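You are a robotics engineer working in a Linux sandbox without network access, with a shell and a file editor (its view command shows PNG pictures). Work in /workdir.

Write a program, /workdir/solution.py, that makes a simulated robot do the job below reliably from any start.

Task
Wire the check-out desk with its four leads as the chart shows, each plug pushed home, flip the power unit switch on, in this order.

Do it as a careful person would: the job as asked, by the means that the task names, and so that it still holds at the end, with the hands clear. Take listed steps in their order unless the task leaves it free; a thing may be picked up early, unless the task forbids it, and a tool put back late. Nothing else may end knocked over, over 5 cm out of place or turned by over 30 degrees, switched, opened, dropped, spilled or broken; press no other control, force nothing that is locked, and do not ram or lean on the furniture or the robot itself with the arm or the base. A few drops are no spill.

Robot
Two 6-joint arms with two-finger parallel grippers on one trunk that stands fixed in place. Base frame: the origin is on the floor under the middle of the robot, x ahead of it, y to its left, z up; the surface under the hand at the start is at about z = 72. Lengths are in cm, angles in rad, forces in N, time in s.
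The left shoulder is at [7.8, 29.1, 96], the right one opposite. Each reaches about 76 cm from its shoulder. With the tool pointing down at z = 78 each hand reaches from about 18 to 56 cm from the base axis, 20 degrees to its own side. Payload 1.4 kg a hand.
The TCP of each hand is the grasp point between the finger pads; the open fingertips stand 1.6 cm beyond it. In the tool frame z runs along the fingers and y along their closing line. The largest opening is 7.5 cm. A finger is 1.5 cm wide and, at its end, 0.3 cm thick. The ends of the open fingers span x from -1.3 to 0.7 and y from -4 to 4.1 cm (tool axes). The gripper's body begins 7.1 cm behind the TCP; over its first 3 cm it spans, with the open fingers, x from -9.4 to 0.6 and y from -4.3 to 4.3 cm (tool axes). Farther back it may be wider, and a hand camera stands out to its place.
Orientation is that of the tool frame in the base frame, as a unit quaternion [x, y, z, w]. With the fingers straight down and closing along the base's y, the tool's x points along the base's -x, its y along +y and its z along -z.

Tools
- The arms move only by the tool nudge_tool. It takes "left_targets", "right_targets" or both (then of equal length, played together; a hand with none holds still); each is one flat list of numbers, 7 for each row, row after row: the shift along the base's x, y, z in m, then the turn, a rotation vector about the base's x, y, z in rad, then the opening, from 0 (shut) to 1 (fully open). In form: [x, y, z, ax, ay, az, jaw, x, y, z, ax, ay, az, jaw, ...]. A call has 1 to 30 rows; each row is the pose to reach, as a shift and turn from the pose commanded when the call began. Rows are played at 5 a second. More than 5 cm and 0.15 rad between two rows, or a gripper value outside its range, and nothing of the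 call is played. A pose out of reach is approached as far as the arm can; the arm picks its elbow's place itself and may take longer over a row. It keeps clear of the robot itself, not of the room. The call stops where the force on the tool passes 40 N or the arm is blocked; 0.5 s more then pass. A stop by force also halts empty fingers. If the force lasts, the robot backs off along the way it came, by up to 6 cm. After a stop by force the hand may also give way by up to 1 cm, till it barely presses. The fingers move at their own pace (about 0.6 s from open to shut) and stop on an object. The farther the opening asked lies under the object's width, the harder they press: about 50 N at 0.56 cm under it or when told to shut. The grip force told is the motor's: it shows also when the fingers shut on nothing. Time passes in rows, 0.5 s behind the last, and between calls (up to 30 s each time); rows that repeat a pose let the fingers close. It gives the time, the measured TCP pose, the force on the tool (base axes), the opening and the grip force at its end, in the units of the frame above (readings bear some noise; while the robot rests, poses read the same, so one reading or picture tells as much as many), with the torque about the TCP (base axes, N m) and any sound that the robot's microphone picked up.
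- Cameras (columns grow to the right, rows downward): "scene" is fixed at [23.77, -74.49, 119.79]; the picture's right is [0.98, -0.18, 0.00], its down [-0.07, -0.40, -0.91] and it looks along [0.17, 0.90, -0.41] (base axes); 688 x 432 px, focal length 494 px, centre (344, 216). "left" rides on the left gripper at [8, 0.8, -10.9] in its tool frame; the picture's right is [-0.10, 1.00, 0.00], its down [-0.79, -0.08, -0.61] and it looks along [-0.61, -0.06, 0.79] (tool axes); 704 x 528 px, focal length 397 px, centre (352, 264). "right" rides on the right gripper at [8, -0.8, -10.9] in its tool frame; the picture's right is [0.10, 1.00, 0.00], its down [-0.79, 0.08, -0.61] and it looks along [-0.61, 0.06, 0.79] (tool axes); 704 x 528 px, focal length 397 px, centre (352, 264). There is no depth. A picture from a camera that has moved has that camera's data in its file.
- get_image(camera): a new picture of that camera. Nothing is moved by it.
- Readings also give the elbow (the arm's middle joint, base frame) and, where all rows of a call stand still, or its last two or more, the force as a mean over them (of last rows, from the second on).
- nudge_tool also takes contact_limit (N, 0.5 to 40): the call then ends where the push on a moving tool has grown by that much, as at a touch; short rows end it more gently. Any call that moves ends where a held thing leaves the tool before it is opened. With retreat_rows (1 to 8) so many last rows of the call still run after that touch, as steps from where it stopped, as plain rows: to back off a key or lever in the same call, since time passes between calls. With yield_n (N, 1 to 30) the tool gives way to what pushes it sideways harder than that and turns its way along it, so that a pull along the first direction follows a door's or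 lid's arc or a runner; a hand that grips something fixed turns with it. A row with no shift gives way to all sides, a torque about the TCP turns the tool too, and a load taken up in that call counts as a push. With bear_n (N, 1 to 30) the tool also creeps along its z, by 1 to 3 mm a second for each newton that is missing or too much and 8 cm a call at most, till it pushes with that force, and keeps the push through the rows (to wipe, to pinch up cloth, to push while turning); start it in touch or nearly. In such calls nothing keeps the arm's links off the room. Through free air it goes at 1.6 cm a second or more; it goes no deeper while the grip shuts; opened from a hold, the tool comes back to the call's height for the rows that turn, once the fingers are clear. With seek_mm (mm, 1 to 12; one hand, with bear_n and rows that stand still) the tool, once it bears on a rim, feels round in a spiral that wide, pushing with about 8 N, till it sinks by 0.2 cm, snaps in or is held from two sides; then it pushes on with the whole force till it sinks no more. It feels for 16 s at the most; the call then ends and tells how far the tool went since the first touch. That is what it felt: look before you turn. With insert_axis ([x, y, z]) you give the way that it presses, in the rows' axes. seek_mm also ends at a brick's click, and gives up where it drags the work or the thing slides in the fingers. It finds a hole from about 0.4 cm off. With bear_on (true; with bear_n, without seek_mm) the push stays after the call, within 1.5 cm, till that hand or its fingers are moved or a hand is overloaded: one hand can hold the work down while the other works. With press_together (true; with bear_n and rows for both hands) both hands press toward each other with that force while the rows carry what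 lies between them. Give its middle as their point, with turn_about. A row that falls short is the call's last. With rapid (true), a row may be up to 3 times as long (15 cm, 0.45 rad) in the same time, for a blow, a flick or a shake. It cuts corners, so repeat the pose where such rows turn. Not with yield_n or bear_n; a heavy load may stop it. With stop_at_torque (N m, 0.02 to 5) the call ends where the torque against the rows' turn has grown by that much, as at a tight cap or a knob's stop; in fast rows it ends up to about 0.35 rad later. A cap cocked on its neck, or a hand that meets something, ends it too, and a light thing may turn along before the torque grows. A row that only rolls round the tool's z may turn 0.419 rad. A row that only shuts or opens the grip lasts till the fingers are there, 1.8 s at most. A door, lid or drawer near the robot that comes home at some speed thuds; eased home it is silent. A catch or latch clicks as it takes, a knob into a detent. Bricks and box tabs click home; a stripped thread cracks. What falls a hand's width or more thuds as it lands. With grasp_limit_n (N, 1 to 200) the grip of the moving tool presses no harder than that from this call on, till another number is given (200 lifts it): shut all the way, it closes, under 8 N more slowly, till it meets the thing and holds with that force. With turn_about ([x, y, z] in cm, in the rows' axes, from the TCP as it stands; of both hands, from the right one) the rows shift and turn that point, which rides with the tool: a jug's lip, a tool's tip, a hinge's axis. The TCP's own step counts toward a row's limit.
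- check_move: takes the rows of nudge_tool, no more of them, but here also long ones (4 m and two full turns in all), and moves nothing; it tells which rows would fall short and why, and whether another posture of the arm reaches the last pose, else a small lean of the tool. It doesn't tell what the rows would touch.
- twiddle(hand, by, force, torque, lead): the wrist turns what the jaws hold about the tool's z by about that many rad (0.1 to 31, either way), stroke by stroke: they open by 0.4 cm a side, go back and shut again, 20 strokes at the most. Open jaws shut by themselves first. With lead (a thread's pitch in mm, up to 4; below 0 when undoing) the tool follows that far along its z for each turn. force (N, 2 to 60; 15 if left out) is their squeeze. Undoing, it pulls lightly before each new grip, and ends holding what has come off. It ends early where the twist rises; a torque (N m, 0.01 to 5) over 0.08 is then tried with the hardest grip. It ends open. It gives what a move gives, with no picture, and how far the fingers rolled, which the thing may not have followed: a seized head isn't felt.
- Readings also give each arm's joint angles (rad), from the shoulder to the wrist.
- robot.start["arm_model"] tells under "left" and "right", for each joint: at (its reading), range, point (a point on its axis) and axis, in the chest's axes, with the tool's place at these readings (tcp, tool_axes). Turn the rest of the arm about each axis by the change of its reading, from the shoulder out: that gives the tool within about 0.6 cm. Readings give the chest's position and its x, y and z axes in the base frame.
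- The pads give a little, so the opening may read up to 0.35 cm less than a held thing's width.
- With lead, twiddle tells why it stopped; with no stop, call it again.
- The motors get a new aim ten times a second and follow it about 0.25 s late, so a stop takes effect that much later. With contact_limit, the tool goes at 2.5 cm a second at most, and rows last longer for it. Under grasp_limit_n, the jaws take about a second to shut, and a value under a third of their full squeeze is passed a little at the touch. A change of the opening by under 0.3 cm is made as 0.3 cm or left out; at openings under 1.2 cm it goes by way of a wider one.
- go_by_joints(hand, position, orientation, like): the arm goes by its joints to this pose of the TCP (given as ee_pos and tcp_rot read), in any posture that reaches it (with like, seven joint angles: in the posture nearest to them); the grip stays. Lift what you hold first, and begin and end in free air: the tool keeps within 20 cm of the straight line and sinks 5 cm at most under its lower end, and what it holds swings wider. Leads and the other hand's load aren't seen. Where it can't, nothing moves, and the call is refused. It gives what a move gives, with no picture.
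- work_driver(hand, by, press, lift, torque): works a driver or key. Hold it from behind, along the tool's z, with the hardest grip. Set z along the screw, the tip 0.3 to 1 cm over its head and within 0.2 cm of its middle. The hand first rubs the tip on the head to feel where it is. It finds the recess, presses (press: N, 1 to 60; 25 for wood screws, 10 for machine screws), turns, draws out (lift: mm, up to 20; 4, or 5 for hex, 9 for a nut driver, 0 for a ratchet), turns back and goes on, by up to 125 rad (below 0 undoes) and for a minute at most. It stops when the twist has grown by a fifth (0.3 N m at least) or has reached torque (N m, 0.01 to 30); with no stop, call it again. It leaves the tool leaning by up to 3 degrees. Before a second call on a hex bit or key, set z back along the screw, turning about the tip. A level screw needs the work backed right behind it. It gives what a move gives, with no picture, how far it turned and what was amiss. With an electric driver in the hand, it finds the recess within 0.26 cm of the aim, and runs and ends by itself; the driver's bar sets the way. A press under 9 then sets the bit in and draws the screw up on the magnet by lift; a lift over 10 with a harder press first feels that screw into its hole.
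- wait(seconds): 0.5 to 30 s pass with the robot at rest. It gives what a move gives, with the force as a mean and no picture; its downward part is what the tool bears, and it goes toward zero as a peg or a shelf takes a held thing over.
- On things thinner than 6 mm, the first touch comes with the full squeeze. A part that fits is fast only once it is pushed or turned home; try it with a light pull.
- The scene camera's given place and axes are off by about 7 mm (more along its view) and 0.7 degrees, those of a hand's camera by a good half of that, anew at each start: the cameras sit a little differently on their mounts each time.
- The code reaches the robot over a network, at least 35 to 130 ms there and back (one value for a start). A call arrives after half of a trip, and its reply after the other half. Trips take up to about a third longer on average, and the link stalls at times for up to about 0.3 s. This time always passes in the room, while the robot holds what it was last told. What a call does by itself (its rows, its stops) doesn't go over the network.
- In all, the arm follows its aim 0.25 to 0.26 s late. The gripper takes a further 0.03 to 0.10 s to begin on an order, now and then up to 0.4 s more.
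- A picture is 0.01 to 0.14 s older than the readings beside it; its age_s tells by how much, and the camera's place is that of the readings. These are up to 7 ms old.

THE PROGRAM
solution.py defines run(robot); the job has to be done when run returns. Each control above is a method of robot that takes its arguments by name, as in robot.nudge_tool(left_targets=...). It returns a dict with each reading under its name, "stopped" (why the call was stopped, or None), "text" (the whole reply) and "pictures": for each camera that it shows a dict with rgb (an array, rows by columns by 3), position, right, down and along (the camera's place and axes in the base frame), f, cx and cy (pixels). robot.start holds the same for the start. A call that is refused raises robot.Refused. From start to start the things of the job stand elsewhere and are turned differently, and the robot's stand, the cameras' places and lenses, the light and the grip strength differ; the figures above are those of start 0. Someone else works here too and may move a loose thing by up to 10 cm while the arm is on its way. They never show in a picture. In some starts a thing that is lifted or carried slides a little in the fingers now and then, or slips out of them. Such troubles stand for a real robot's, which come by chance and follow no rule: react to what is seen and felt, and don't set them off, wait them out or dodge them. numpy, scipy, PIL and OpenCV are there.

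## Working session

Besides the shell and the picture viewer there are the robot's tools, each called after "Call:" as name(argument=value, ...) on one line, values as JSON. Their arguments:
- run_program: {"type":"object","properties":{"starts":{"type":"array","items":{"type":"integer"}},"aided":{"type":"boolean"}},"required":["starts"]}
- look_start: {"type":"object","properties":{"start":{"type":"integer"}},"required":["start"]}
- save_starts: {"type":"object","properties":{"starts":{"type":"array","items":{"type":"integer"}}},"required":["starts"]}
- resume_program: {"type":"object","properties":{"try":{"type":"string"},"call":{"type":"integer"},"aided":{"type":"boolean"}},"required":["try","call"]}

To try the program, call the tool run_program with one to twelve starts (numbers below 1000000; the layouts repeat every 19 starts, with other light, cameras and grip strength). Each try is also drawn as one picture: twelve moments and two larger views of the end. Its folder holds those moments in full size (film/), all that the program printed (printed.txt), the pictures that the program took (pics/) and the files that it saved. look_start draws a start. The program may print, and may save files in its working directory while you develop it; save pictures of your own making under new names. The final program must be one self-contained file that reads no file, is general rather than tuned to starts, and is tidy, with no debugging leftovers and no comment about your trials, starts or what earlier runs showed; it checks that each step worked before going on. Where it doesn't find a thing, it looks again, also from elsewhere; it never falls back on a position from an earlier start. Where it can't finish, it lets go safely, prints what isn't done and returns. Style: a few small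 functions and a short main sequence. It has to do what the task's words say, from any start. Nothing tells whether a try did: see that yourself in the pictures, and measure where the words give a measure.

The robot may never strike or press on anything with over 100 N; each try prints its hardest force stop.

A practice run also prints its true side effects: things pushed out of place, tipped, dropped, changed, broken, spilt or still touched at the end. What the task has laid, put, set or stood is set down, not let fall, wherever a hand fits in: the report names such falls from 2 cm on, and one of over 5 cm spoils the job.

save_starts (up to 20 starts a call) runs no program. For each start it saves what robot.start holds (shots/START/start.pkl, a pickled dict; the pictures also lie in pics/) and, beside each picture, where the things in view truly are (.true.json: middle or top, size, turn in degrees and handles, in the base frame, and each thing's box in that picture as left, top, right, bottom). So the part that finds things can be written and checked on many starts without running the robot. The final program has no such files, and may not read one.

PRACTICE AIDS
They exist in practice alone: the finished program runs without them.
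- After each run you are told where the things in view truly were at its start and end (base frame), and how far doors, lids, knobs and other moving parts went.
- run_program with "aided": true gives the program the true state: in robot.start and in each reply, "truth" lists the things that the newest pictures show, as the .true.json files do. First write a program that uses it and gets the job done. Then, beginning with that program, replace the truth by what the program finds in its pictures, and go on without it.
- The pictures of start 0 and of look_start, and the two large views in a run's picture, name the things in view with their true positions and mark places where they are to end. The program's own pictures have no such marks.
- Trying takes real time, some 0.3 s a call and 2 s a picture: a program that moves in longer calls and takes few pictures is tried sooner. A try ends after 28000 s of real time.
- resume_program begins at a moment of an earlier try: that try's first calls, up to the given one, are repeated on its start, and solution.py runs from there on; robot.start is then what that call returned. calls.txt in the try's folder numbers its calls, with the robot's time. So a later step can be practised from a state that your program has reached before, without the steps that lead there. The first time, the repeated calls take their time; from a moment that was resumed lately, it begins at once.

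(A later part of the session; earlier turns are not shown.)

```bash
cd /workdir && cp final.py solution.py && sed -n '/# -* the job/,$p' solution.py && grep -n -i 'dbg\|say(\|note(\|LOG\|truth\|open(' solution.py
```

```text
# ---------------------------------------------------------------- the job

HANDOVER = -14.3  # a y that both hands reach
# Each step takes the plug for a socket to a parking place at this y, or plugs it in (None).
# The long leads cross the desk end by end, so that no cord is pulled taut, covers a waiting
# plug or is hooked through another.
STEPS = [('TERMINAL PRINT', None), ('PRINTER USB', None), ('POWER DC OUT', 3.4),
         ('SCANNER USB', -2.8), ('TERMINAL NET', None), ('ROUTER LAN', None),
         ('TERMINAL SCAN', HANDOVER), ('TERMINAL DC IN', 15), ('SCANNER USB', 28),
         ('TERMINAL SCAN', -.8), ('SCANNER USB', None), ('POWER DC OUT', HANDOVER),
         ('TERMINAL SCAN', None), ('TERMINAL DC IN', None), ('POWER DC OUT', None)]
# where each hand waits, and at which y it looks down on the desk
REST = {'left': np.array([-11, 28, 14]), 'right': np.array([-11, -35, 14])}
SWEEP = {'left': (2, 13, 23, 33), 'right': (-8, -18, -28, -38)}
# degrees by which a hand may be turned round and tilted, leant off the window or the panels,
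# and set askew to a plug
STANCES = [(0, 30), (0, 15), (0, 0), (0, -15), (0, -30), (0, 40), (180, 0), (180, 15), (180, 30)]
LEANS = [0 * X, 10 * X, 18 * X, -18 * Y]
SWERVES = [(0, 12, -12, 25, -25), (40, -40)]
HOVER = 5.2  # how far from its grasp a hand looks at a plug
CORD_GAP = 2.8  # the fingers' opening round a cord
PATIENCE = 24  # setbacks after which the job is given up


class Job:
    """The two arms, the eight plugs, and the steps that bring them home."""

    def __init__(self, robot):
        self.arms = [Arm(robot, 'right'), Arm(robot, 'left')]
        self.plugs = {socket: Plug(colour, socket) for colour in CHART for socket in CHART[colour]}
        self.busy, self.grip, self.setbacks, self.switched_on = None, None, 0, False

    def use(self, arm):
        """Send the other arm to its resting place."""
        if self.busy not in (arm, None):
            self.busy.go(REST[self.busy.side], hand_turn(15))
        self.busy = arm

    def find_desk(self):
        """Let each hand find the panels, from other places if need be."""
        for arm, y in zip(self.arms, (-20, 20)):
            arm.desk = self.arms[0].desk
            for tilt, shift in ((20, 0), (10, -8), (20, 5), (0, -12)):
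                arm.go(np.array([33, y + shift * np.sign(y), 91]) - arm.desk, hand_turn(tilt))
                if arm.find_desk():
                    break
            else:
                raise Trouble(f'the {arm.side} hand did not find the desk')
            arm.go(REST[arm.side], hand_turn(15))

    def sweep(self, arm, tilt, x, z, opening):
        """Views of the arm's half of the desk."""
        self.use(arm)
        views = []
        for y in SWEEP[arm.side]:
            arm.go(np.array([x - arm.desk[0], y, z]), hand_turn(tilt), opening)
            views.append(arm.look())
        return views

    def find_fingers(self):
        """Let each camera find its own fingertips against the desk."""
        for arm in self.arms:
            sweeps = (self.sweep(arm, tilt, 29, 11, FULL_GAP) for tilt in (-5, -12))
            if not any(map(arm.find_fingers, sweeps)):
                raise Trouble(f'the {arm.side} camera did not find the fingertips')

    def loose(self, colour):
        return [plug for plug in self.plugs.values() if plug.colour == colour and not plug.seated()]

    def identify(self, colour, sightings):
        """The best sighting of each loose plug of this colour, by where the plugs were last."""
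        loose = self.loose(colour)
        best = distinct(sightings)[:len(loose)]
        order = min(itertools.permutations(loose, len(best)), key=lambda plugs: sum(
            length(plug.p - p) ** 2 for plug, (_, p, _) in zip(plugs, best)))
        return dict(zip(order, best))

    def survey(self, wanted):
        """Look over the desk for these plugs, and tell whether all were seen."""
        sightings, found = {plug.colour: [] for plug in wanted}, {}
        arms = sorted(self.arms, key=lambda arm: arm is not self.busy)
        for (tilt, x, z), arm in itertools.product(((-5, 29, 11), (-15, 26, 9), (5, 33, 7)), arms):
            views = self.sweep(arm, tilt, x, z, 0)
            for colour, seen in sightings.items():
                seen += [sighting for view in views for sighting in find_plugs(view, colour)]
            found = {plug: sighting for colour, seen in sightings.items()
                     for plug, sighting in self.identify(colour, seen).items()}
            if all(plug in found and found[plug][0] > 1.6 for plug in wanted):
                break
        for plug, (_, p, R) in found.items():
            plug.p, plug.R = p, R
        return all(plug in found for plug in wanted)

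    def hover(self, grip, away=HOVER):
        self.use(grip.arm)
        grip.arm.go(*grip.grasp(away), grip.opening)
        return grip.arm.look()

    def spot(self, grip):
        """Look for the plug from over its last place, and tell whether it was seen."""
        plug = grip.plug
        for away in (HOVER, HOVER, HOVER + 1.5):
            found = find_plugs(self.hover(grip, away), plug.colour)
            found = [(p, R) for _, p, R in found
                     if min(self.loose(plug.colour), key=lambda other: length(other.p - p)) is plug]
            if found:
                plug.p, plug.R = min(found, key=lambda pose: length(pose[0] - plug.p))
                return True
        return False

    def inspect(self, arm, plug):
        """Look whether the plug sticks in its socket, and how far it is from home."""
        self.use(arm)
        arm.go(plug.seat + (-2, 0, 7), hand_turn(25))
        view = arm.look()
        p, R, share = fit_plug(view, tones(view), plug.colour, plug.seat - .2 * X, LEVEL,
                               (.5, .05, .05, .01, .03, .03), (9, 5, 3, 2))
        plug.snapped &= bool(share > .35 and p[0] > plug.seat[0] - .3)
        plug.home = plug.snapped
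        if share > .35:
            plug.p, plug.R = p, R
        elif plug.seated():
            plug.p = plug.lying_at(-5, plug.seat[1])

    def arms_for(self, y):
        """The arms, the one nearer to this y first."""
        return self.arms[::-1] if y + self.arms[0].desk[1] > 0 else self.arms

    def grips(self, arm, plug):
        """The grips by which the arm can lift the plug, the one for plugging in first."""
        for swerves, (flip, tilt) in itertools.product(SWERVES, STANCES):
            for lean, swerve in itertools.product(LEANS, swerves):
                upright = hand_turn(tilt, np.radians(flip + swerve))
                hand = turn(plug.R.T @ np.radians(lean)) @ upright
                exact = (flip, tilt) == STANCES[0] and not any(lean) and abs(swerve) < 20
                grip = Grip(arm, plug, hand, exact)
                poses = (p, R), (low, _) = grip.grasp(HOVER), grip.grasp()
                if all(arm.fits(at, R, grip.opening) for at in (p + .7 * X, low)):
                    self.use(arm)
                    if arm.reaches(poses):
                        yield grip
                    break

    def places(self, plug, y, reach=3):
        """Free places to lay the plug down on its way to y, the best first."""
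        places = [plug.lying_at(x, at + shift) for at in (y, HANDOVER, min(plug.p[1], 30))
                  for shift in np.arange(reach, -reach - 1, -1.5)
                  for x in (-5, -7.5, -10.5, -13, -16)]
        for other in set(self.plugs.values()) - {plug}:
            room = (np.inf if other.seated() else 5, 3.6)
            places = [place for place in places if any(abs(place - other.p)[:2] > room)]
        return sorted(places, key=lambda place: abs(place[1] - y) - place[0])

    def plan(self, plug, parking):
        """A grip, and the place and turn to which it takes the plug; None if there is none."""
        y = plug.seat[1] if parking is None else parking
        arms = self.arms_for((plug.p[1] + y) / 2)
        for arm in arms if parking is None else ():
            grip = next(self.grips(arm, plug), None)
            if grip and grip.exact and arm.reaches(grip.way_to(plug.seat)):
                return grip, plug.seat, LEVEL
        return self.plan_parking(plug, y, arms)

    def plan_parking(self, plug, y, arms):
        """Like plan, for laying the plug down straighter, or nearer to this y."""
        grips = {}
        for R in LEVEL, turn(Z * heading_of(plug.R) / 2):
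            for place, arm in itertools.product(self.places(plug, y), arms):
                if length(place - plug.p) < 1.5 and length(turn_of(R.T @ plug.R)) < .2:
                    continue
                if arm not in grips:
                    grips[arm] = list(itertools.islice(self.grips(arm, plug), 3))
                for grip in grips[arm]:
                    poses = grip.way_to(place, R)
                    if all(arm.fits(*pose) for pose in poses):
                        self.use(arm)
                        if arm.reaches(poses):
                            return grip, place, R
        return None

    def approach(self, plug, parking):
        """Bring a hand over the plug, wherever it has got to. Gives what plan gives."""
        for _ in range(5):
            plan, last_p, last_R = self.plan(plug, parking), plug.p, plug.R
            spotted = plan and self.spot(plan[0])
            if not (spotted or self.survey([plug])):
                return None
            turned = abs(turn_of(plug.R.T @ last_R))
            if length(plug.p - last_p) < .8 and all(turned < (.25, .25, .12)):
                if plan and not spotted:
                    self.hover(plan[0])
                return plan
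        return None

    def tug(self, plug):
        """Draw a plug that is hidden or hemmed in into the open, by its cord."""
        x, y = np.clip(plug.p[:2], (-14, -38), (-3, 33))
        arm = self.arms_for(y)[0]
        self.use(arm)
        arm.go(np.array([x - 3, y, 8]), hand_turn(0), 0)
        view = arm.look()
        lanes = [place[1] for place in self.places(plug, y, 6)]
        lane = min(lanes, key=lambda at: abs(at - y), default=y)
        shift = np.array([-4.5 if x > -11 else 6, np.clip(lane - plug.p[1], -4, 4), 0])
        pieces = sorted(matches(view, tones(view), plug.colour, cord_pattern, .3),
                        key=lambda piece: abs(length(piece[1] - plug.p) - 4 - plug.setbacks))
        for (_, place, heading), tilt in itertools.product(pieces[:5], (20, 0, -20)):
            R = hand_turn(tilt, (heading + np.pi / 2) % np.pi - np.pi / 2)
            if drag(arm, place - .2 * Z - R @ FINGERTIP, R, shift):
                plug.p = plug.lying_at(*(plug.p + shift)[:2])
                return

    def push_again(self, plug):
        """Push a plug home that sticks in its socket."""
        arm = self.arms_for(plug.seat[1])[0]
        self.inspect(arm, plug)
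        if plug.seated() and not plug.home:
            self.grip = Grip(arm, plug, hand_turn(30), True)
            self.hover(self.grip)
            self.grip.take()
            self.grip.push_home()
            self.finish()

    def finish(self):
        """Let go of a plug in its socket, and look whether it stays home."""
        grip, self.grip = self.grip, None
        grip.release()
        self.inspect(grip.arm, grip.plug)

    def advance(self, plug, parking):
        """Take the plug as far toward its parking place or socket as one grip allows."""
        plan = self.approach(plug, parking)
        if plan is None:
            self.tug(plug)
            raise Trouble(f'the {plug.colour} plug was hidden or hemmed in')
        grip, place, R = plan
        self.grip = grip
        grip.take()
        grip.carry(place, R)
        if place is plug.seat:
            grip.insert()
            self.finish()
        else:
            grip.put_down(place, R)
            self.grip = None

    def lay_aside(self, grip):
        """Put a held plug down at the nearest free place."""
        plug = grip.plug
        grip.withdraw()
        p, R = grip.pose()
        R = turn(Z * heading_of(R))
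        for place in sorted(self.places(plug, p[1], 6), key=lambda place: length(place - p)):
            if grip.arm.fits(*grip.tool_for(place, R)):
                grip.go(*grip.tool_for(place + 2.8 * Z, R), 1)
                return grip.put_down(place, R)
        raise Trouble('there is no free place')

    def let_go(self):
        """Lay down what a hand holds, and lift the hand clear."""
        grip, self.grip = self.grip, None
        if grip is None or grip.taken is None:
            if self.busy and self.busy.pose()[0][2] < 4:
                self.busy.leave(grip.opening if grip else self.busy.opening)
            return
        depth, _, height = grip.nose()
        with contextlib.suppress(Trouble):
            grip.check()
            return self.lay_aside(grip)
        grip.release()
        grip.plug.p = grip.plug.lying_at(*grip.plug.p[:2])
        if depth > -.3 and abs(height) < 1:
            self.inspect(grip.arm, grip.plug)

    def step(self, plug, parking):
        """Park the plug at this y, or with None plug it in."""
        plug.setbacks = 0
        parked = parking is not None and abs(plug.p[1] - parking) < 1.6 and plug.p[0] > -8
        for _ in range(10 if parking is None else 5):
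            if plug.home or parked:
                return
            try:
                if plug.seated():
                    self.push_again(plug)
                else:
                    self.advance(plug, parking)
                    parked = parking is not None and abs(plug.p[1] - parking) < 3.1
            except Trouble as trouble:
                print(f'{plug.socket}: {trouble}.')
                with contextlib.suppress(Trouble):
                    self.let_go()
                plug.setbacks += 1
                self.setbacks += 1
                if self.setbacks > PATIENCE:
                    raise Trouble('too much has gone wrong') from trouble

    def unwired(self):
        return [plug for plug in self.plugs.values() if not plug.home]

    def wire(self):
        """Take the steps, then look at every plug and mend what is not home."""
        for socket, parking in STEPS:
            self.step(self.plugs[socket], parking)
        for _ in range(3):
            for plug in sorted(self.plugs.values(), key=lambda plug: -plug.seat[1]):
                self.inspect(self.arms_for(plug.seat[1])[0], plug)
            if not self.unwired():
                return
            for plug in self.unwired():
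                self.step(plug, None)
        raise Trouble('not every plug stays home')

    def switch_on(self):
        """Press the rocker's far end until it is seen to be on."""
        arm = self.arms[0]
        self.use(arm)
        self.switched_on = rocker_is_on(arm)
        for ahead in (.7, .9, .5):
            if not self.switched_on:
                press_rocker(arm, ROCKER + ahead * X)
                self.switched_on = rocker_is_on(arm)


def rocker_is_on(arm):
    """Look at the rocker: when on, its face tilts away, and it looks shorter."""
    for aside in (0, 2, -2):
        arm.go(ROCKER + (-6.3, aside, 10.5), hand_turn(30), 0)
        view = arm.look()
        rgb = view.flatten(view.picture['rgb'], ROCKER + (4, 2.5, 0), -Y / 20, -X / 20, (100, 150))
        red = rgb[..., 0] > 1.8 * rgb[..., 1:].max(-1) + 8
        rows = np.nonzero(red.sum(1) > 15)[0]
        if len(rows) >= 40:
            return np.ptp(rows) / 20 < 4.2
    raise Trouble('the switch is not to be seen')


def press_rocker(arm, place):
    """Lower the shut fingers onto a place of the rocker, step by step until it clicks."""
    R = hand_turn(42)
    over = place - R @ FINGERTIP
    try:
        for height in (5, 2.2, 1.4, .9, .5, .1, -.4):
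            if arm.go(over + height * Z, R, stride=2 if height > 2 else .5,
                      free=height > 1).get('heard'):
                break
            arm.look()
    except Trouble as trouble:
        print(f'Switch: {trouble}.')
    arm.go(over + 5 * Z, R, stride=1.5, free=False)


def drag(arm, p, R, shift):
    """Pinch a cord with the tool at this pose and draw it along; False if that is out of reach."""
    pull = [(p + way, R) for way in (Z, Z + shift / 2, Z + shift, .4 * Z + shift)]
    if not arm.reaches([(p + 4 * Z, R), (p, R), *pull]):
        return False
    arm.go(p + 4 * Z, R, CORD_GAP)
    arm.look()
    try:
        arm.descend(p, R, CORD_GAP)
        arm.relax(0)
        for pose in pull:
            arm.go(*pose, stride=1, free=False)
    finally:
        arm.leave(CORD_GAP)
    return True


def distinct(sightings):
    """The best sighting of each plug, the best first."""
    kept = []
    for sighting in sorted(sightings, key=lambda sighting: -sighting[0]):
        if all(length(sighting[1] - other[1]) > 2.5 for other in kept):
            kept.append(sighting)
    return kept


def run(robot):
    job = Job(robot)
    try:
        job.find_desk()
        job.find_fingers()
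        job.survey(job.unwired())
        job.wire()
        job.switch_on()
    except Trouble as trouble:
        print(f'Stopped: {trouble}.')
    try:
        job.let_go()
        job.use(None)
    except Trouble as trouble:
        print(f'A hand could not be cleared: {trouble}.')
    for plug in job.unwired():
        print(f'Not done: the {plug.colour} plug is not home in {plug.socket}.')
    print('Wired and switched on.' if job.switched_on else 'Not done: the switch is not on.')
291:    light, cool = np.log(tone[..., 1]), np.log(tone[..., 2] / tone[..., 0])
447:    return cv2.Sobel(cv2.GaussianBlur(np.log(rgb + 10), (0, 0), 1.2), -1, 0, 1)[2:-2, 2:-2]
753:    dark = cv2.morphologyEx(dark.astype('u1'), cv2.MORPH_OPEN, np.ones((5, 5)))
```

Call:
run_program(starts=[1917,1918,1900,1901,1902,1903,1904,1905,1906,1912,1913,1915], aided=false)

```text
start 1917: the program ran to its end; ended at 700 s after 700 calls; force stops 0; side effects: none; picture: runs/017_start1917/film.png
truly, at the start (base frame, cm): grey lead middle [29.6, -14.5, 72.2]; grey plug middle [40.5, 3.9, 72.6], turned -83.0 degrees; grey plug middle [44.5, -29.8, 72.6], turned -83.0 degrees; blue lead middle [34.0, 22.4, 72.3]; blue plug middle [40.9, 32.9, 72.6], turned -80.0 degrees; blue plug middle [44.0, 14.6, 72.6], turned -80.0 degrees; yellow lead middle [32.9, -12.6, 72.3]; yellow plug middle [45.1, -9.5, 72.7], turned -122.0 degrees; yellow plug middle [35.6, -24.8, 72.7], turned -121.0 degrees; black lead middle [19.4, 20.1, 71.3]; black plug middle [25.5, 40.8, 72.6], turned -70.0 degrees; black plug middle [37.8, 8.5, 72.6], turned -69.0 degrees; power unit switch middle [53.5, -27.5, 78.3], turned to -14.0 degrees (shut -14.0, open 14.0)
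truly, at the end (base frame, cm): grey lead middle [34.7, 27.9, 72.9]; grey plug middle [47.8, 44.5, 75.0], turned -90.0 degrees; grey plug middle [47.8, 12.8, 75.0], turned -90.0 degrees; blue lead middle [38.8, 25.1, 73.4]; blue plug middle [47.8, 31.8, 74.9], turned -90.0 degrees; blue plug middle [47.8, 18.4, 75.0], turned -90.0 degrees; yellow lead middle [38.8, -4.3, 73.4]; yellow plug middle [48.0, 1.6, 75.0], turned -90.0 degrees; yellow plug middle [48.1, -10.2, 75.0], turned -90.0 degrees; black lead middle [35.1, -8.6, 72.9]; black plug middle [47.9, 7.2, 75.0], turned -90.0 degrees; black plug middle [47.9, -27.5, 75.0], turned -90.0 degrees; power unit switch middle [53.5, -27.5, 78.3], turned to 14.0 degrees (shut -14.0, open 14.0); return carton middle [21.7, -51.5, 73.8], turned -90.0 degrees
truly, parts that move: power unit switch turns from -14 (shut) to 14 (open) degrees: -14 at the start, -14 to 14 on the way, 14 at the end
Wired and switched on.

start 1918: the program ran to its end; ended at 744 s after 678 calls; force stops 0; side effects: none; picture: runs/017_start1918/film.png
truly, at the start (base frame, cm): grey lead middle [27.3, -7.0, 72.2]; grey plug middle [40.8, 9.7, 72.6], turned -92.0 degrees; grey plug middle [39.9, -24.3, 72.6], turned -92.0 degrees; blue lead middle [29.4, 35.6, 72.3]; blue plug middle [36.0, 46.3, 72.6], turned -79.0 degrees; blue plug middle [39.6, 28.1, 72.6], turned -79.0 degrees; yellow lead middle [34.3, -5.3, 72.3]; yellow plug middle [44.1, 2.5, 72.7], turned -97.0 degrees; yellow plug middle [41.8, -15.4, 72.7], turned -97.0 degrees; black lead middle [19.2, 27.9, 70.9]; black plug middle [27.3, 47.9, 72.7], turned -76.0 degrees; black plug middle [35.9, 14.5, 72.6], turned -76.0 degrees; power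 unit switch middle [53.5, -22.5, 78.3], turned to -14.0 degrees (shut -14.0, open 14.0)
truly, at the end (base frame, cm): grey lead middle [34.6, 32.9, 72.9]; grey plug middle [47.8, 17.8, 74.9], turned -90.0 degrees; blue lead middle [38.8, 30.1, 73.4]; blue plug middle [47.8, 36.8, 75.0], turned -90.0 degrees; blue plug middle [47.8, 23.4, 74.9], turned -90.0 degrees; yellow lead middle [38.8, 0.7, 73.4]; yellow plug middle [48.0, 6.6, 75.0], turned -90.0 degrees; yellow plug middle [48.0, -5.2, 75.0], turned -90.0 degrees; black lead middle [35.1, -3.7, 73.0]; black plug middle [47.9, 12.2, 75.0], turned -90.0 degrees; black plug middle [47.9, -22.5, 75.0], turned -90.0 degrees; power unit switch middle [53.5, -22.5, 78.3], turned to 14.0 degrees (shut -14.0, open 14.0); return carton middle [21.7, -46.5, 73.8], turned -90.0 degrees
truly, parts that move: power unit switch turns from -14 (shut) to 14 (open) degrees: -14 at the start, -14 to 14 on the way, 14 at the end
Wired and switched on.

start 1900: the program ran to its end; ended at 723 s after 690 calls; force stops 0; side effects: none; picture: runs/017_start1900/film.png
truly, at the start (base frame, cm): grey lead middle [27.1, -11.0, 72.2]; grey plug middle [37.8, 7.6, 72.6], turned -83.0 degrees; grey plug middle [42.1, -26.1, 72.6], turned -83.0 degrees; blue lead middle [35.5, 21.9, 72.3]; blue plug middle [42.9, 32.1, 72.6], turned -83.0 degrees; blue plug middle [45.1, 13.7, 72.6], turned -83.0 degrees; yellow lead middle [30.4, -14.8, 72.3]; yellow plug middle [35.5, -3.3, 72.7], turned -70.0 degrees; yellow plug middle [41.7, -20.3, 72.7], turned -70.0 degrees; black lead middle [27.4, 31.6, 72.2]; black plug middle [44.1, 45.3, 72.6], turned -104.0 degrees; black plug middle [36.0, 11.8,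 72.6], turned -104.0 degrees; power unit switch middle [53.5, -27.5, 78.3], turned to -14.0 degrees (shut -14.0, open 14.0)
truly, at the end (base frame, cm): grey lead middle [34.6, 28.0, 72.9]; grey plug middle [47.8, 44.5, 75.0], turned -90.0 degrees; grey plug middle [47.8, 12.8, 74.9], turned -90.0 degrees; blue lead middle [38.8, 25.1, 73.4]; blue plug middle [47.8, 31.8, 75.0], turned -90.0 degrees; blue plug middle [47.8, 18.4, 75.0], turned -90.0 degrees; yellow lead middle [38.8, -4.3, 73.3]; yellow plug middle [48.0, 1.6, 75.0], turned -90.0 degrees; yellow plug middle [48.0, -10.2, 74.9], turned -90.0 degrees; black lead middle [35.0, -9.2, 73.0]; black plug middle [47.9, 7.2, 75.0], turned -90.0 degrees; black plug middle [47.9, -27.5, 75.0], turned -90.0 degrees; power unit switch middle [53.5, -27.5, 78.3], turned to 14.0 degrees (shut -14.0, open 14.0); return carton middle [21.7, -51.5, 73.8], turned -90.0 degrees
truly, parts that move: power unit switch turns from -14 (shut) to 14 (open) degrees: -14 at the start, -14 to 14 on the way, 14 at the end
Wired and switched on.

start 1901: the program ran to its end; ended at 808 s after 774 calls; force stops 0; side effects: none; picture: runs/017_start1901/film.png
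truly, at the start (base frame, cm): grey lead middle [21.4, -10.6, 72.2]; grey plug middle [32.9, 7.4, 72.6], turned -85.0 degrees; grey plug middle [35.8, -26.5, 72.6], turned -85.0 degrees; blue lead middle [30.0, 36.0, 72.3]; blue plug middle [38.6, 45.1, 72.6], turned -91.0 degrees; blue plug middle [38.4, 26.6, 72.6], turned -91.0 degrees; yellow lead middle [25.6, -13.2, 72.3]; yellow plug middle [31.3, -2.1, 72.7], turned -73.0 degrees; yellow plug middle [36.7, -19.2, 72.7], turned -73.0 degrees; black lead middle [17.6, 28.0, 72.2]; black plug middle [27.6, 47.1, 72.6], turned -81.0 degrees; black plug middle [33.2, 13.1, 72.6], turned -81.0 degrees; power unit switch middle [48.5, -22.5, 78.3], turned to -14.0 degrees (shut -14.0, open 14.0)
truly, at the end (base frame, cm): grey lead middle [29.6, 32.9, 72.9]; grey plug middle [42.8, 17.8, 74.9], turned -90.0 degrees; blue plug middle [42.8, 23.4, 74.9], turned -90.0 degrees; yellow lead middle [33.8, 0.7, 73.4]; yellow plug middle [43.0, 6.6, 75.0], turned -90.0 degrees; yellow plug middle [43.0, -5.2, 75.0], turned -90.0 degrees; black lead middle [30.0, -3.7, 72.9]; black plug middle [42.9, 12.2, 74.9], turned -90.0 degrees; black plug middle [42.9, -22.5, 75.0], turned -90.0 degrees; power unit switch middle [48.5, -22.5, 78.3], turned to 13.9 degrees (shut -14.0, open 14.0); return carton middle [16.7, -46.5, 73.8], turned -90.0 degrees
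truly, parts that move: power unit switch turns from -14 (shut) to 14 (open) degrees: -14 at the start, -14 to 13.9 on the way, 13.9 at the end
Wired and switched on.

start 1902: the program ran to its end; ended at 733 s after 702 calls; force stops 0; side effects: none; picture: runs/017_start1902/film.png
truly, at the start (base frame, cm): grey lead middle [18.7, -14.4, 72.2]; grey plug middle [30.6, 3.4, 72.6], turned -86.0 degrees; grey plug middle [32.8, -30.5, 72.6], turned -86.0 degrees; blue lead middle [27.5, 23.2, 72.3]; blue plug middle [34.6, 33.5, 72.6], turned -82.0 degrees; blue plug middle [37.1, 15.2, 72.6], turned -82.0 degrees; yellow lead middle [29.4, -14.0, 72.3]; yellow plug middle [36.8, -3.9, 72.7], turned -82.0 degrees; yellow plug middle [39.3, -21.8, 72.7], turned -82.0 degrees; black lead middle [19.5, 29.3, 72.2]; black plug middle [34.5, 44.9, 72.6], turned -97.0 degrees; black plug middle [30.5, 10.6, 72.6], turned -97.0 degrees; power unit switch middle [48.5, -27.5, 78.3], turned to -14.0 degrees (shut -14.0, open 14.0)
truly, at the end (base frame, cm): grey lead middle [29.5, 28.4, 72.9]; grey plug middle [42.8, 44.5, 75.0], turned -90.0 degrees; grey plug middle [42.8, 12.8, 75.0], turned -90.0 degrees; blue lead middle [33.8, 25.1, 73.4]; blue plug middle [42.8, 31.8, 75.0], turned -90.0 degrees; blue plug middle [42.8, 18.4, 75.0], turned -90.0 degrees; yellow lead middle [33.8, -4.3, 73.4]; yellow plug middle [43.0, 1.6, 75.0], turned -90.0 degrees; yellow plug middle [43.0, -10.2, 75.0], turned -90.0 degrees; black lead middle [29.8, -9.6, 72.9]; black plug middle [42.9, 7.2, 75.0], turned -90.0 degrees; black plug middle [42.9, -27.5, 74.9], turned -90.0 degrees; power unit switch middle [48.5, -27.5, 78.3], turned to 14.0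 degrees (shut -14.0, open 14.0); return carton middle [16.7, -51.5, 73.8], turned -90.0 degrees
truly, parts that move: power unit switch turns from -14 (shut) to 14 (open) degrees: -14 at the start, -14 to 14 on the way, 14 at the end
Wired and switched on.

start 1903: the program ran to its end; ended at 959 s after 1003 calls; force stops 0; side effects: none; picture: runs/017_start1903/film.png
truly, at the start (base frame, cm): grey lead middle [31.0, -12.1, 72.3]; grey plug middle [43.5, 5.4, 72.6], turned -88.0 degrees; grey plug middle [44.5, -28.6, 72.6], turned -88.0 degrees; blue lead middle [22.8, 28.7, 72.4]; blue plug middle [33.3, 35.0, 72.6], turned -106.0 degrees; blue plug middle [29.0, 17.6, 72.6], turned -107.0 degrees; yellow lead middle [31.4, -13.9, 72.4]; yellow plug middle [33.9, -1.6, 72.8], turned -56.0 degrees; yellow plug middle [43.6, -16.8, 72.7], turned -57.0 degrees; black lead middle [25.3, 32.2, 72.3]; black plug middle [42.1, 45.3, 72.6], turned -102.0 degrees; black plug middle [33.3, 12.0, 72.6], turned -109.0 degrees; power unit switch middle [53.5, -27.5, 78.3], turned to -14.0 degrees (shut -14.0, open 14.0)
truly, at the end (base frame, cm): grey lead middle [37.8, 23.1, 73.0]; grey plug middle [47.8, 12.8, 75.0], turned -89.0 degrees; blue lead middle [39.5, 22.9, 73.9]; blue plug middle [47.8, 31.8, 75.0], turned -90.0 degrees; blue plug middle [47.8, 18.4, 75.0], turned -89.0 degrees; yellow lead middle [39.9, -1.6, 74.1]; yellow plug middle [48.0, 1.6, 75.0], turned -91.0 degrees; yellow plug middle [48.0, -10.2, 75.0], turned -90.0 degrees; black lead middle [40.3, -2.7, 73.7]; black plug middle [47.9, 7.2, 75.0], turned -90.0 degrees; black plug middle [47.9, -27.4, 75.0], turned -92.0 degrees; power unit switch middle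 [53.5, -27.5, 78.3], turned to 14.0 degrees (shut -14.0, open 14.0); return carton middle [21.7, -51.5, 73.8], turned -90.0 degrees
truly, parts that move: power unit switch turns from -14 (shut) to 14 (open) degrees: -14 at the start, -14 to 14 on the way, 14 at the end
TERMINAL SCAN: the fingers have come down on something.
TERMINAL SCAN: the fingers have come down on something.
TERMINAL DC IN: the fingers do not hold the black plug.
Wired and switched on.

start 1904: the program ran to its end; ended at 770 s after 737 calls; force stops 0; side effects: none; picture: runs/017_start1904/film.png
truly, at the start (base frame, cm): grey lead middle [24.2, -1.6, 72.2]; grey plug middle [40.0, 12.8, 72.6], turned -100.0 degrees; grey plug middle [33.9, -20.7, 72.6], turned -100.0 degrees; blue lead middle [31.7, 38.3, 72.3]; blue plug middle [41.5, 46.2, 72.6], turned -99.0 degrees; blue plug middle [38.6, 27.9, 72.6], turned -99.0 degrees; yellow lead middle [33.8, -6.4, 72.3]; yellow plug middle [40.7, 4.0, 72.7], turned -79.0 degrees; yellow plug middle [44.0, -13.6, 72.7], turned -79.0 degrees; black lead middle [27.1, 38.3, 72.2]; black plug middle [43.3, 52.6, 72.6], turned -101.0 degrees; black plug middle [36.4, 18.8, 72.6], turned -101.0 degrees; power unit switch middle [53.5, -22.5, 78.3], turned to -14.0 degrees (shut -14.0, open 14.0)
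truly, at the end (base frame, cm): grey lead middle [34.5, 33.4, 72.9]; grey plug middle [47.8, 49.5, 75.0], turned -90.0 degrees; grey plug middle [47.8, 17.8, 74.9], turned -90.0 degrees; blue lead middle [38.8, 30.1, 73.4]; blue plug middle [47.8, 36.8, 75.0], turned -90.0 degrees; blue plug middle [47.8, 23.4, 75.0], turned -90.0 degrees; yellow lead middle [38.8, 0.7, 73.4]; yellow plug middle [48.0, 6.6, 75.0], turned -90.0 degrees; yellow plug middle [48.0, -5.2, 75.0], turned -90.0 degrees; black lead middle [34.8, -4.5, 73.0]; black plug middle [47.9, 12.2, 75.0], turned -90.0 degrees; black plug middle [47.9, -22.5, 75.0], turned -90.0 degrees; power unit switch middle [53.5, -22.5, 78.3], turned to 14.0 degrees (shut -14.0, open 14.0); return carton middle [21.7, -46.5, 73.8], turned -90.0 degrees
truly, parts that move: power unit switch turns from -14 (shut) to 14 (open) degrees: -14 at the start, -14 to 14 on the way, 14 at the end
Wired and switched on.

start 1905: the program ran to its end; ended at 688 s after 670 calls; force stops 0; side effects: none; picture: runs/017_start1905/film.png
truly, at the start (base frame, cm): grey lead middle [32.1, -13.6, 72.2]; grey plug middle [44.9, 3.5, 72.6], turned -90.0 degrees; grey plug middle [45.1, -30.5, 72.6], turned -90.0 degrees; blue lead middle [31.3, 20.1, 72.3]; blue plug middle [36.1, 31.7, 72.6], turned -70.0 degrees; blue plug middle [42.6, 14.4, 72.6], turned -70.0 degrees; yellow lead middle [30.3, -16.5, 72.6]; yellow plug middle [39.8, -8.5, 72.7], turned -95.0 degrees; yellow plug middle [38.2, -26.0, 72.7], turned -94.0 degrees; black lead middle [20.9, 24.4, 71.3]; black plug middle [32.5, 42.6, 72.6], turned -86.0 degrees; black plug middle [35.1, 8.2, 72.6], turned -86.0 degrees; power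 unit switch middle [53.5, -27.5, 78.3], turned to -14.0 degrees (shut -14.0, open 14.0)
truly, at the end (base frame, cm): grey lead middle [34.6, 27.9, 72.9]; grey plug middle [47.8, 44.5, 75.0], turned -90.0 degrees; grey plug middle [47.8, 12.8, 75.0], turned -90.0 degrees; blue lead middle [38.8, 25.1, 73.3]; blue plug middle [47.8, 31.8, 74.9], turned -90.0 degrees; blue plug middle [47.8, 18.4, 74.9], turned -90.0 degrees; yellow lead middle [38.8, -4.3, 73.4]; yellow plug middle [48.0, 1.6, 75.0], turned -90.0 degrees; yellow plug middle [48.1, -10.2, 75.0], turned -90.0 degrees; black lead middle [35.0, -9.0, 72.9]; black plug middle [47.9, 7.2, 75.0], turned -90.0 degrees; black plug middle [47.9, -27.5, 75.0], turned -90.0 degrees; power unit switch middle [53.5, -27.5, 78.3], turned to 14.0 degrees (shut -14.0, open 14.0); return carton middle [21.7, -51.5, 73.8], turned -90.0 degrees
truly, parts that move: power unit switch turns from -14 (shut) to 14 (open) degrees: -14 at the start, -14 to 14 on the way, 14 at the end
Wired and switched on.

start 1906: the program ran to its end; ended at 876 s after 836 calls; force stops 0; side effects: none; picture: runs/017_start1906/film.png
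truly, at the start (base frame, cm): grey lead middle [25.9, -17.5, 72.2]; grey plug middle [39.4, -0.9, 72.6], turned -92.0 degrees; grey plug middle [38.4, -34.9, 72.6], turned -92.0 degrees; blue lead middle [24.9, 27.0, 72.3]; blue plug middle [37.2, 29.6, 72.6], turned -126.0 degrees; blue plug middle [26.4, 14.6, 72.6], turned -125.0 degrees; yellow lead middle [27.7, -20.0, 72.3]; yellow plug middle [36.1, -10.7, 72.7], turned -88.0 degrees; yellow plug middle [36.7, -28.7, 72.7], turned -88.0 degrees; black lead middle [14.5, 24.4, 70.7]; black plug middle [25.5, 42.8, 72.7], turned -84.0 degrees; black plug middle [28.9, 8.5, 72.6], turned -85.0 degrees; power unit switch middle [48.5, -32.5, 78.3], turned to -14.0 degrees (shut -14.0, open 14.0)
truly, at the end (base frame, cm): grey lead middle [31.8, 18.9, 72.9]; grey plug middle [42.8, 39.4, 75.0], turned -89.0 degrees; grey plug middle [42.8, 7.6, 75.0], turned -84.0 degrees; blue lead middle [33.8, 20.1, 73.4]; blue plug middle [42.8, 26.8, 74.9], turned -90.0 degrees; blue plug middle [42.8, 13.4, 74.9], turned -90.0 degrees; yellow lead middle [33.9, -9.2, 73.3]; yellow plug middle [43.0, -3.4, 75.0], turned -90.0 degrees; yellow plug middle [43.0, -15.2, 75.0], turned -90.0 degrees; black lead middle [33.2, -14.3, 73.2]; black plug middle [42.8, 2.1, 75.0], turned -87.0 degrees; black plug middle [42.8, -32.5, 74.8], turned -90.0 degrees; power unit switch middle [48.5, -32.5, 78.3], turned to 14.0 degrees (shut -14.0, open 14.0); return carton middle [16.7, -56.5, 73.8], turned -90.0 degrees
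truly, parts that move: power unit switch turns from -14 (shut) to 14 (open) degrees: -14 at the start, -14 to 14 on the way, 14 at the end
Wired and switched on.

start 1912: the program ran to its end; ended at 719 s after 711 calls; force stops 0; side effects: none; picture: runs/017_start1912/film.png
truly, at the start (base frame, cm): grey lead middle [29.3, -14.5, 72.3]; grey plug middle [43.1, -0.1, 72.7], turned -101.0 degrees; grey plug middle [41.5, -32.7, 72.6], turned -97.0 degrees; blue lead middle [32.7, 18.7, 72.3]; blue plug middle [37.7, 30.3, 72.6], turned -71.0 degrees; blue plug middle [43.8, 12.8, 72.6], turned -71.0 degrees; yellow lead middle [30.6, -10.8, 72.3]; yellow plug middle [42.0, -6.7, 72.7], turned -120.0 degrees; yellow plug middle [34.3, -23.4, 72.7], turned -122.0 degrees; black lead middle [25.5, 15.8, 72.2]; black plug middle [30.6, 37.3, 72.6], turned -66.0 degrees; black plug middle [43.5, 5.6, 72.6], turned -61.0 degrees; power unit switch middle [53.5, -32.5, 78.3], turned to -14.0 degrees (shut -14.0, open 14.0)
truly, at the end (base frame, cm): grey lead middle [34.6, 22.8, 72.9]; grey plug middle [47.8, 39.5, 74.9], turned -90.0 degrees; grey plug middle [47.8, 7.8, 74.9], turned -90.0 degrees; blue lead middle [38.8, 20.1, 73.3]; blue plug middle [47.8, 26.8, 74.9], turned -90.0 degrees; blue plug middle [47.8, 13.4, 74.9], turned -90.0 degrees; yellow lead middle [38.8, -9.3, 73.4]; yellow plug middle [48.0, -3.4, 75.0], turned -90.0 degrees; yellow plug middle [48.0, -15.2, 75.0], turned -90.0 degrees; black lead middle [35.0, -13.9, 72.9]; black plug middle [47.9, 2.3, 75.0], turned -91.0 degrees; black plug middle [47.9, -32.5, 74.9], turned -90.0 degrees; power unit switch middle [53.5, -32.5, 78.3], turned to 14.0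 degrees (shut -14.0, open 14.0); return carton middle [21.7, -56.5, 73.8], turned -90.0 degrees
truly, parts that move: power unit switch turns from -14 (shut) to 14 (open) degrees: -14 at the start, -14 to 14 on the way, 14 at the end
Wired and switched on.

start 1913: the program ran to its end; ended at 876 s after 922 calls; force stops 0; side effects: none; picture: runs/017_start1913/film.png
truly, at the start (base frame, cm): grey lead middle [21.6, -15.5, 72.2]; grey plug middle [34.2, 1.8, 72.6], turned -89.0 degrees; grey plug middle [35.1, -32.2, 72.6], turned -88.0 degrees; blue lead middle [19.5, 21.2, 72.6]; blue plug middle [25.1, 32.6, 72.6], turned -71.0 degrees; blue plug middle [30.1, 14.9, 72.6], turned -72.0 degrees; yellow lead middle [24.5, -13.6, 72.3]; yellow plug middle [30.1, -2.4, 72.7], turned -72.0 degrees; yellow plug middle [35.6, -19.5, 72.7], turned -72.0 degrees; black lead middle [21.4, 21.1, 72.2]; black plug middle [27.5, 42.1, 72.6], turned -64.0 degrees; black plug middle [39.5, 9.8, 72.6], turned -71.0 degrees; power unit switch middle [48.5, -27.5, 78.3], turned to -14.0 degrees (shut -14.0, open 14.0)
truly, at the end (base frame, cm): grey lead middle [29.7, 27.9, 72.9]; grey plug middle [42.8, 12.8, 75.0], turned -90.0 degrees; blue lead middle [33.8, 25.1, 73.4]; blue plug middle [42.8, 31.8, 75.0], turned -90.0 degrees; blue plug middle [42.8, 18.4, 75.0], turned -90.0 degrees; yellow lead middle [33.8, -4.3, 73.4]; yellow plug middle [43.0, 1.6, 75.0], turned -90.0 degrees; yellow plug middle [43.0, -10.2, 75.0], turned -90.0 degrees; black lead middle [30.1, -8.7, 72.9]; black plug middle [42.9, 7.2, 75.0], turned -90.0 degrees; black plug middle [42.9, -27.5, 75.0], turned -90.0 degrees; power unit switch middle [48.5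, -27.5, 78.3], turned to 14.0 degrees (shut -14.0, open 14.0); return carton middle [16.7, -51.5, 73.8], turned -90.0 degrees
truly, parts that move: power unit switch turns from -14 (shut) to 14 (open) degrees: -14 at the start, -14 to 14 on the way, 14 at the end
Wired and switched on.

start 1915: the program ran to its end; ended at 910 s after 861 calls; force stops 0; side effects: none; picture: runs/017_start1915/film.png
truly, at the start (base frame, cm): grey lead middle [18.4, -18.4, 72.2]; grey plug middle [28.1, 0.7, 72.6], turned -80.0 degrees; grey plug middle [34.2, -32.8, 72.6], turned -80.0 degrees; blue lead middle [24.7, 28.2, 72.3]; blue plug middle [37.1, 30.5, 72.6], turned -127.0 degrees; blue plug middle [26.0, 15.6, 72.6], turned -129.0 degrees; yellow lead middle [23.5, -21.1, 72.3]; yellow plug middle [30.4, -10.7, 72.7], turned -79.0 degrees; yellow plug middle [33.7, -28.4, 72.7], turned -79.0 degrees; black lead middle [27.2, 26.2, 72.3]; black plug middle [40.3, 43.2, 72.6], turned -91.0 degrees; black plug middle [39.9, 8.7, 72.6], turned -91.0 degrees; power unit switch middle [48.5, -32.5, 78.3], turned to -14.0 degrees (shut -14.0, open 14.0)
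truly, at the end (base frame, cm): grey lead middle [29.7, 22.8, 72.9]; grey plug middle [42.8, 39.5, 75.0], turned -90.0 degrees; grey plug middle [42.8, 7.8, 75.0], turned -90.0 degrees; blue lead middle [34.5, 17.9, 74.2]; blue plug middle [42.8, 26.8, 75.0], turned -90.0 degrees; blue plug middle [42.8, 13.4, 75.0], turned -89.0 degrees; yellow lead middle [33.9, -9.3, 73.3]; yellow plug middle [43.0, -3.4, 75.0], turned -90.0 degrees; yellow plug middle [43.0, -15.2, 75.0], turned -90.0 degrees; black lead middle [35.5, -7.9, 74.1]; black plug middle [42.9, 2.2, 75.0], turned -90.0 degrees; black plug middle [42.9, -32.5, 75.0], turned -91.0 degrees; power unit switch middle [48.5, -32.5, 78.3], turned to 14.0 degrees (shut -14.0, open 14.0); return carton middle [16.7, -56.5, 73.8], turned -90.0 degrees
truly, parts that move: power unit switch turns from -14 (shut) to 14 (open) degrees: -14 at the start, -14 to 14 on the way, 14 at the end
Wired and switched on.
```

View /workdir/runs/017_start1906/film.png

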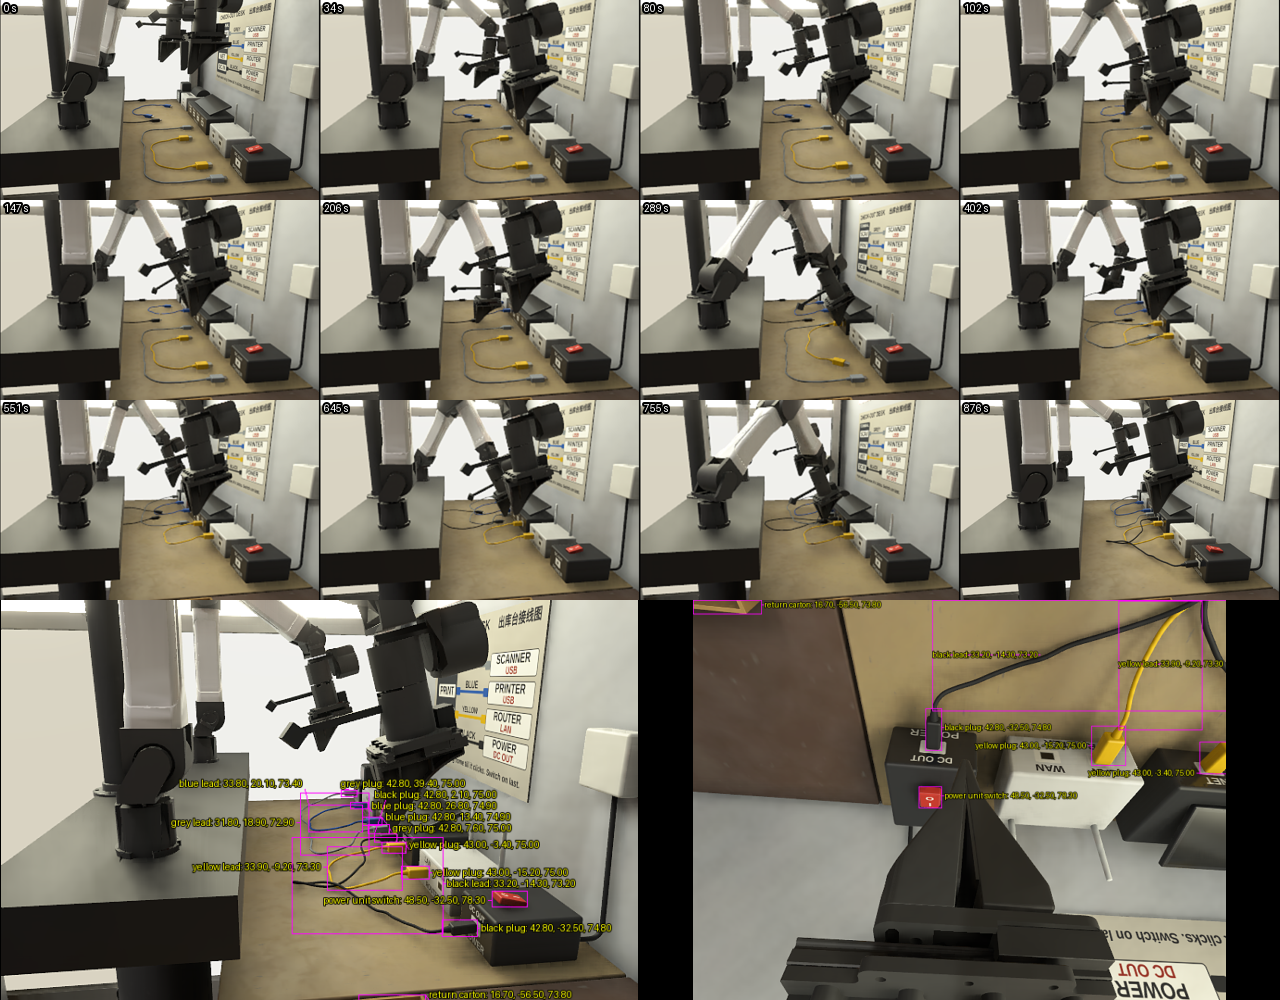

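```bash
cd /workdir && ls runs/017_start1906 runs/017_start1906/film && ls runs/017_start1906/pics | tail -30 && ls runs/017_start1906/pics | wc -l
```

```text
runs/017_start1906:
calls.txt
film
film.png
pics
printed.txt
solution.py

runs/017_start1906/film:
00_0s.png
01_34s.png
02_80s.png
03_102s.png
04_147s.png
05_206s.png
06_289s.png
07_402s.png
08_551s.png
09_645s.png
10_755s.png
11_876s.png
858_right.json
858_right.png
860_right.json
860_right.png
862_right.json
862_right.png
864_right.json
864_right.png
866_right.json
866_right.png
868_right.json
868_right.png
870_right.json
870_right.png
872_right.json
872_right.png
875_right.json
875_right.png
877_right.json
877_right.png
879_right.json
879_right.png
881_right.json
881_right.png
883_right.json
883_right.png
885_right.json
885_right.png
889_right.json
889_right.png
574
```

```bash
cd /workdir && ls runs/017_start1906/pics/*.png | sort -V | tail -22 | xargs -n1 basename | tr '\n' ' '; python3 - <<'EOF'
import glob,cv2,numpy as np,re
fs=sorted(glob.glob('/workdir/runs/017_start1906/pics/*.png'),key=lambda f:int(re.findall(r'(\d+)_',f.split('/')[-1])[0]))
sel=fs[-17:-8]
ims=[]
for f in sel:
    im=cv2.imread(f); im=cv2.resize(im[0:400,100:600],None,fx=.85,fy=.85); cv2.putText(im,f.split('/')[-1],(5,20),0,.6,(0,255,0),2); ims.append(im)
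cv2.imwrite('/workdir/view/a.png',np.vstack([np.hstack(ims[i:i+3]) for i in (0,3,6)]))
EOF
```

```text
842_left.png 844_left.png 846_left.png 848_left.png 852_right.png 854_right.png 856_right.png 858_right.png 860_right.png 862_right.png 864_right.png 866_right.png 868_right.png 870_right.png 872_right.png 875_right.png 877_right.png 879_right.png 881_right.png 883_right.png 885_right.png 889_right.png 
```

View /workdir/view/a.png

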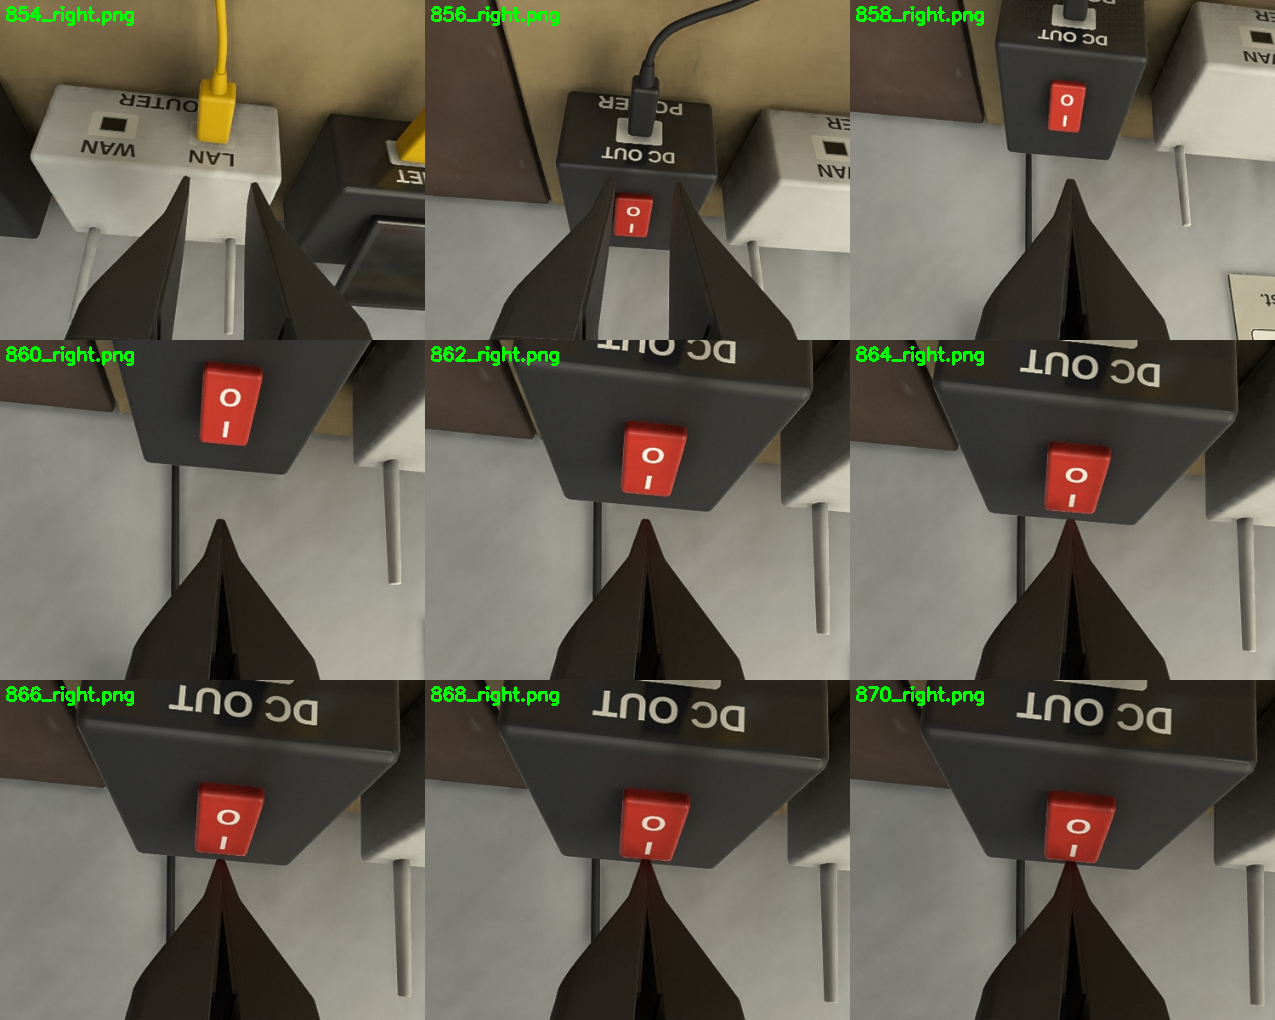

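```bash
cd /workdir && tail -45 runs/017_start1906/calls.txt | cut -c1-200; python3 - <<'EOF'
import glob,cv2,numpy as np,re
d='/workdir/runs/017_start1906/pics/'
sel=['846_left','848_left','852_right','872_right','875_right','881_right','883_right','885_right','889_right']
ims=[]
for f in sel:
    im=cv2.imread(d+f+'.png'); im=cv2.resize(im[0:400,100:600],None,fx=.85,fy=.85); cv2.putText(im,f,(5,20),0,.6,(0,255,0),2); ims.append(im)
cv2.imwrite('/workdir/view/a.png',np.vstack([np.hstack(ims[i:i+3]) for i in (0,3,6)]))
EOF
```

```text
792 830.0 s nudge_tool
793 830.1 s get_image
794 831.6 s nudge_tool
795 831.7 s get_image
796 835.2 s nudge_tool
797 838.3 s nudge_tool
798 838.4 s get_image
799 840.5 s nudge_tool
800 840.7 s get_image
801 843.0 s nudge_tool
802 843.1 s get_image
803 844.9 s nudge_tool
804 845.0 s get_image
805 847.1 s nudge_tool
806 847.2 s get_image
807 848.7 s nudge_tool
808 848.8 s get_image
809 850.3 s nudge_tool
810 850.4 s get_image
811 852.1 s nudge_tool
812 852.2 s get_image
813 853.5 s nudge_tool
814 853.6 s get_image
815 855.1 s nudge_tool
816 855.2 s get_image
817 856.5 s nudge_tool
818 856.7 s get_image
819 858.8 s nudge_tool
820 860.4 s nudge_tool
821 860.5 s get_image
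822 862.6 s nudge_tool
823 862.7 s get_image
824 864.2 s nudge_tool
825 864.3 s get_image
826 865.9 s nudge_tool
827 866.0 s get_image
828 867.5 s nudge_tool
829 867.6 s get_image
830 868.9 s nudge_tool
831 869.0 s get_image
832 870.7 s nudge_tool
833 872.8 s nudge_tool
834 874.4 s nudge_tool
835 874.5 s get_image
836 876.4 s nudge_tool
```

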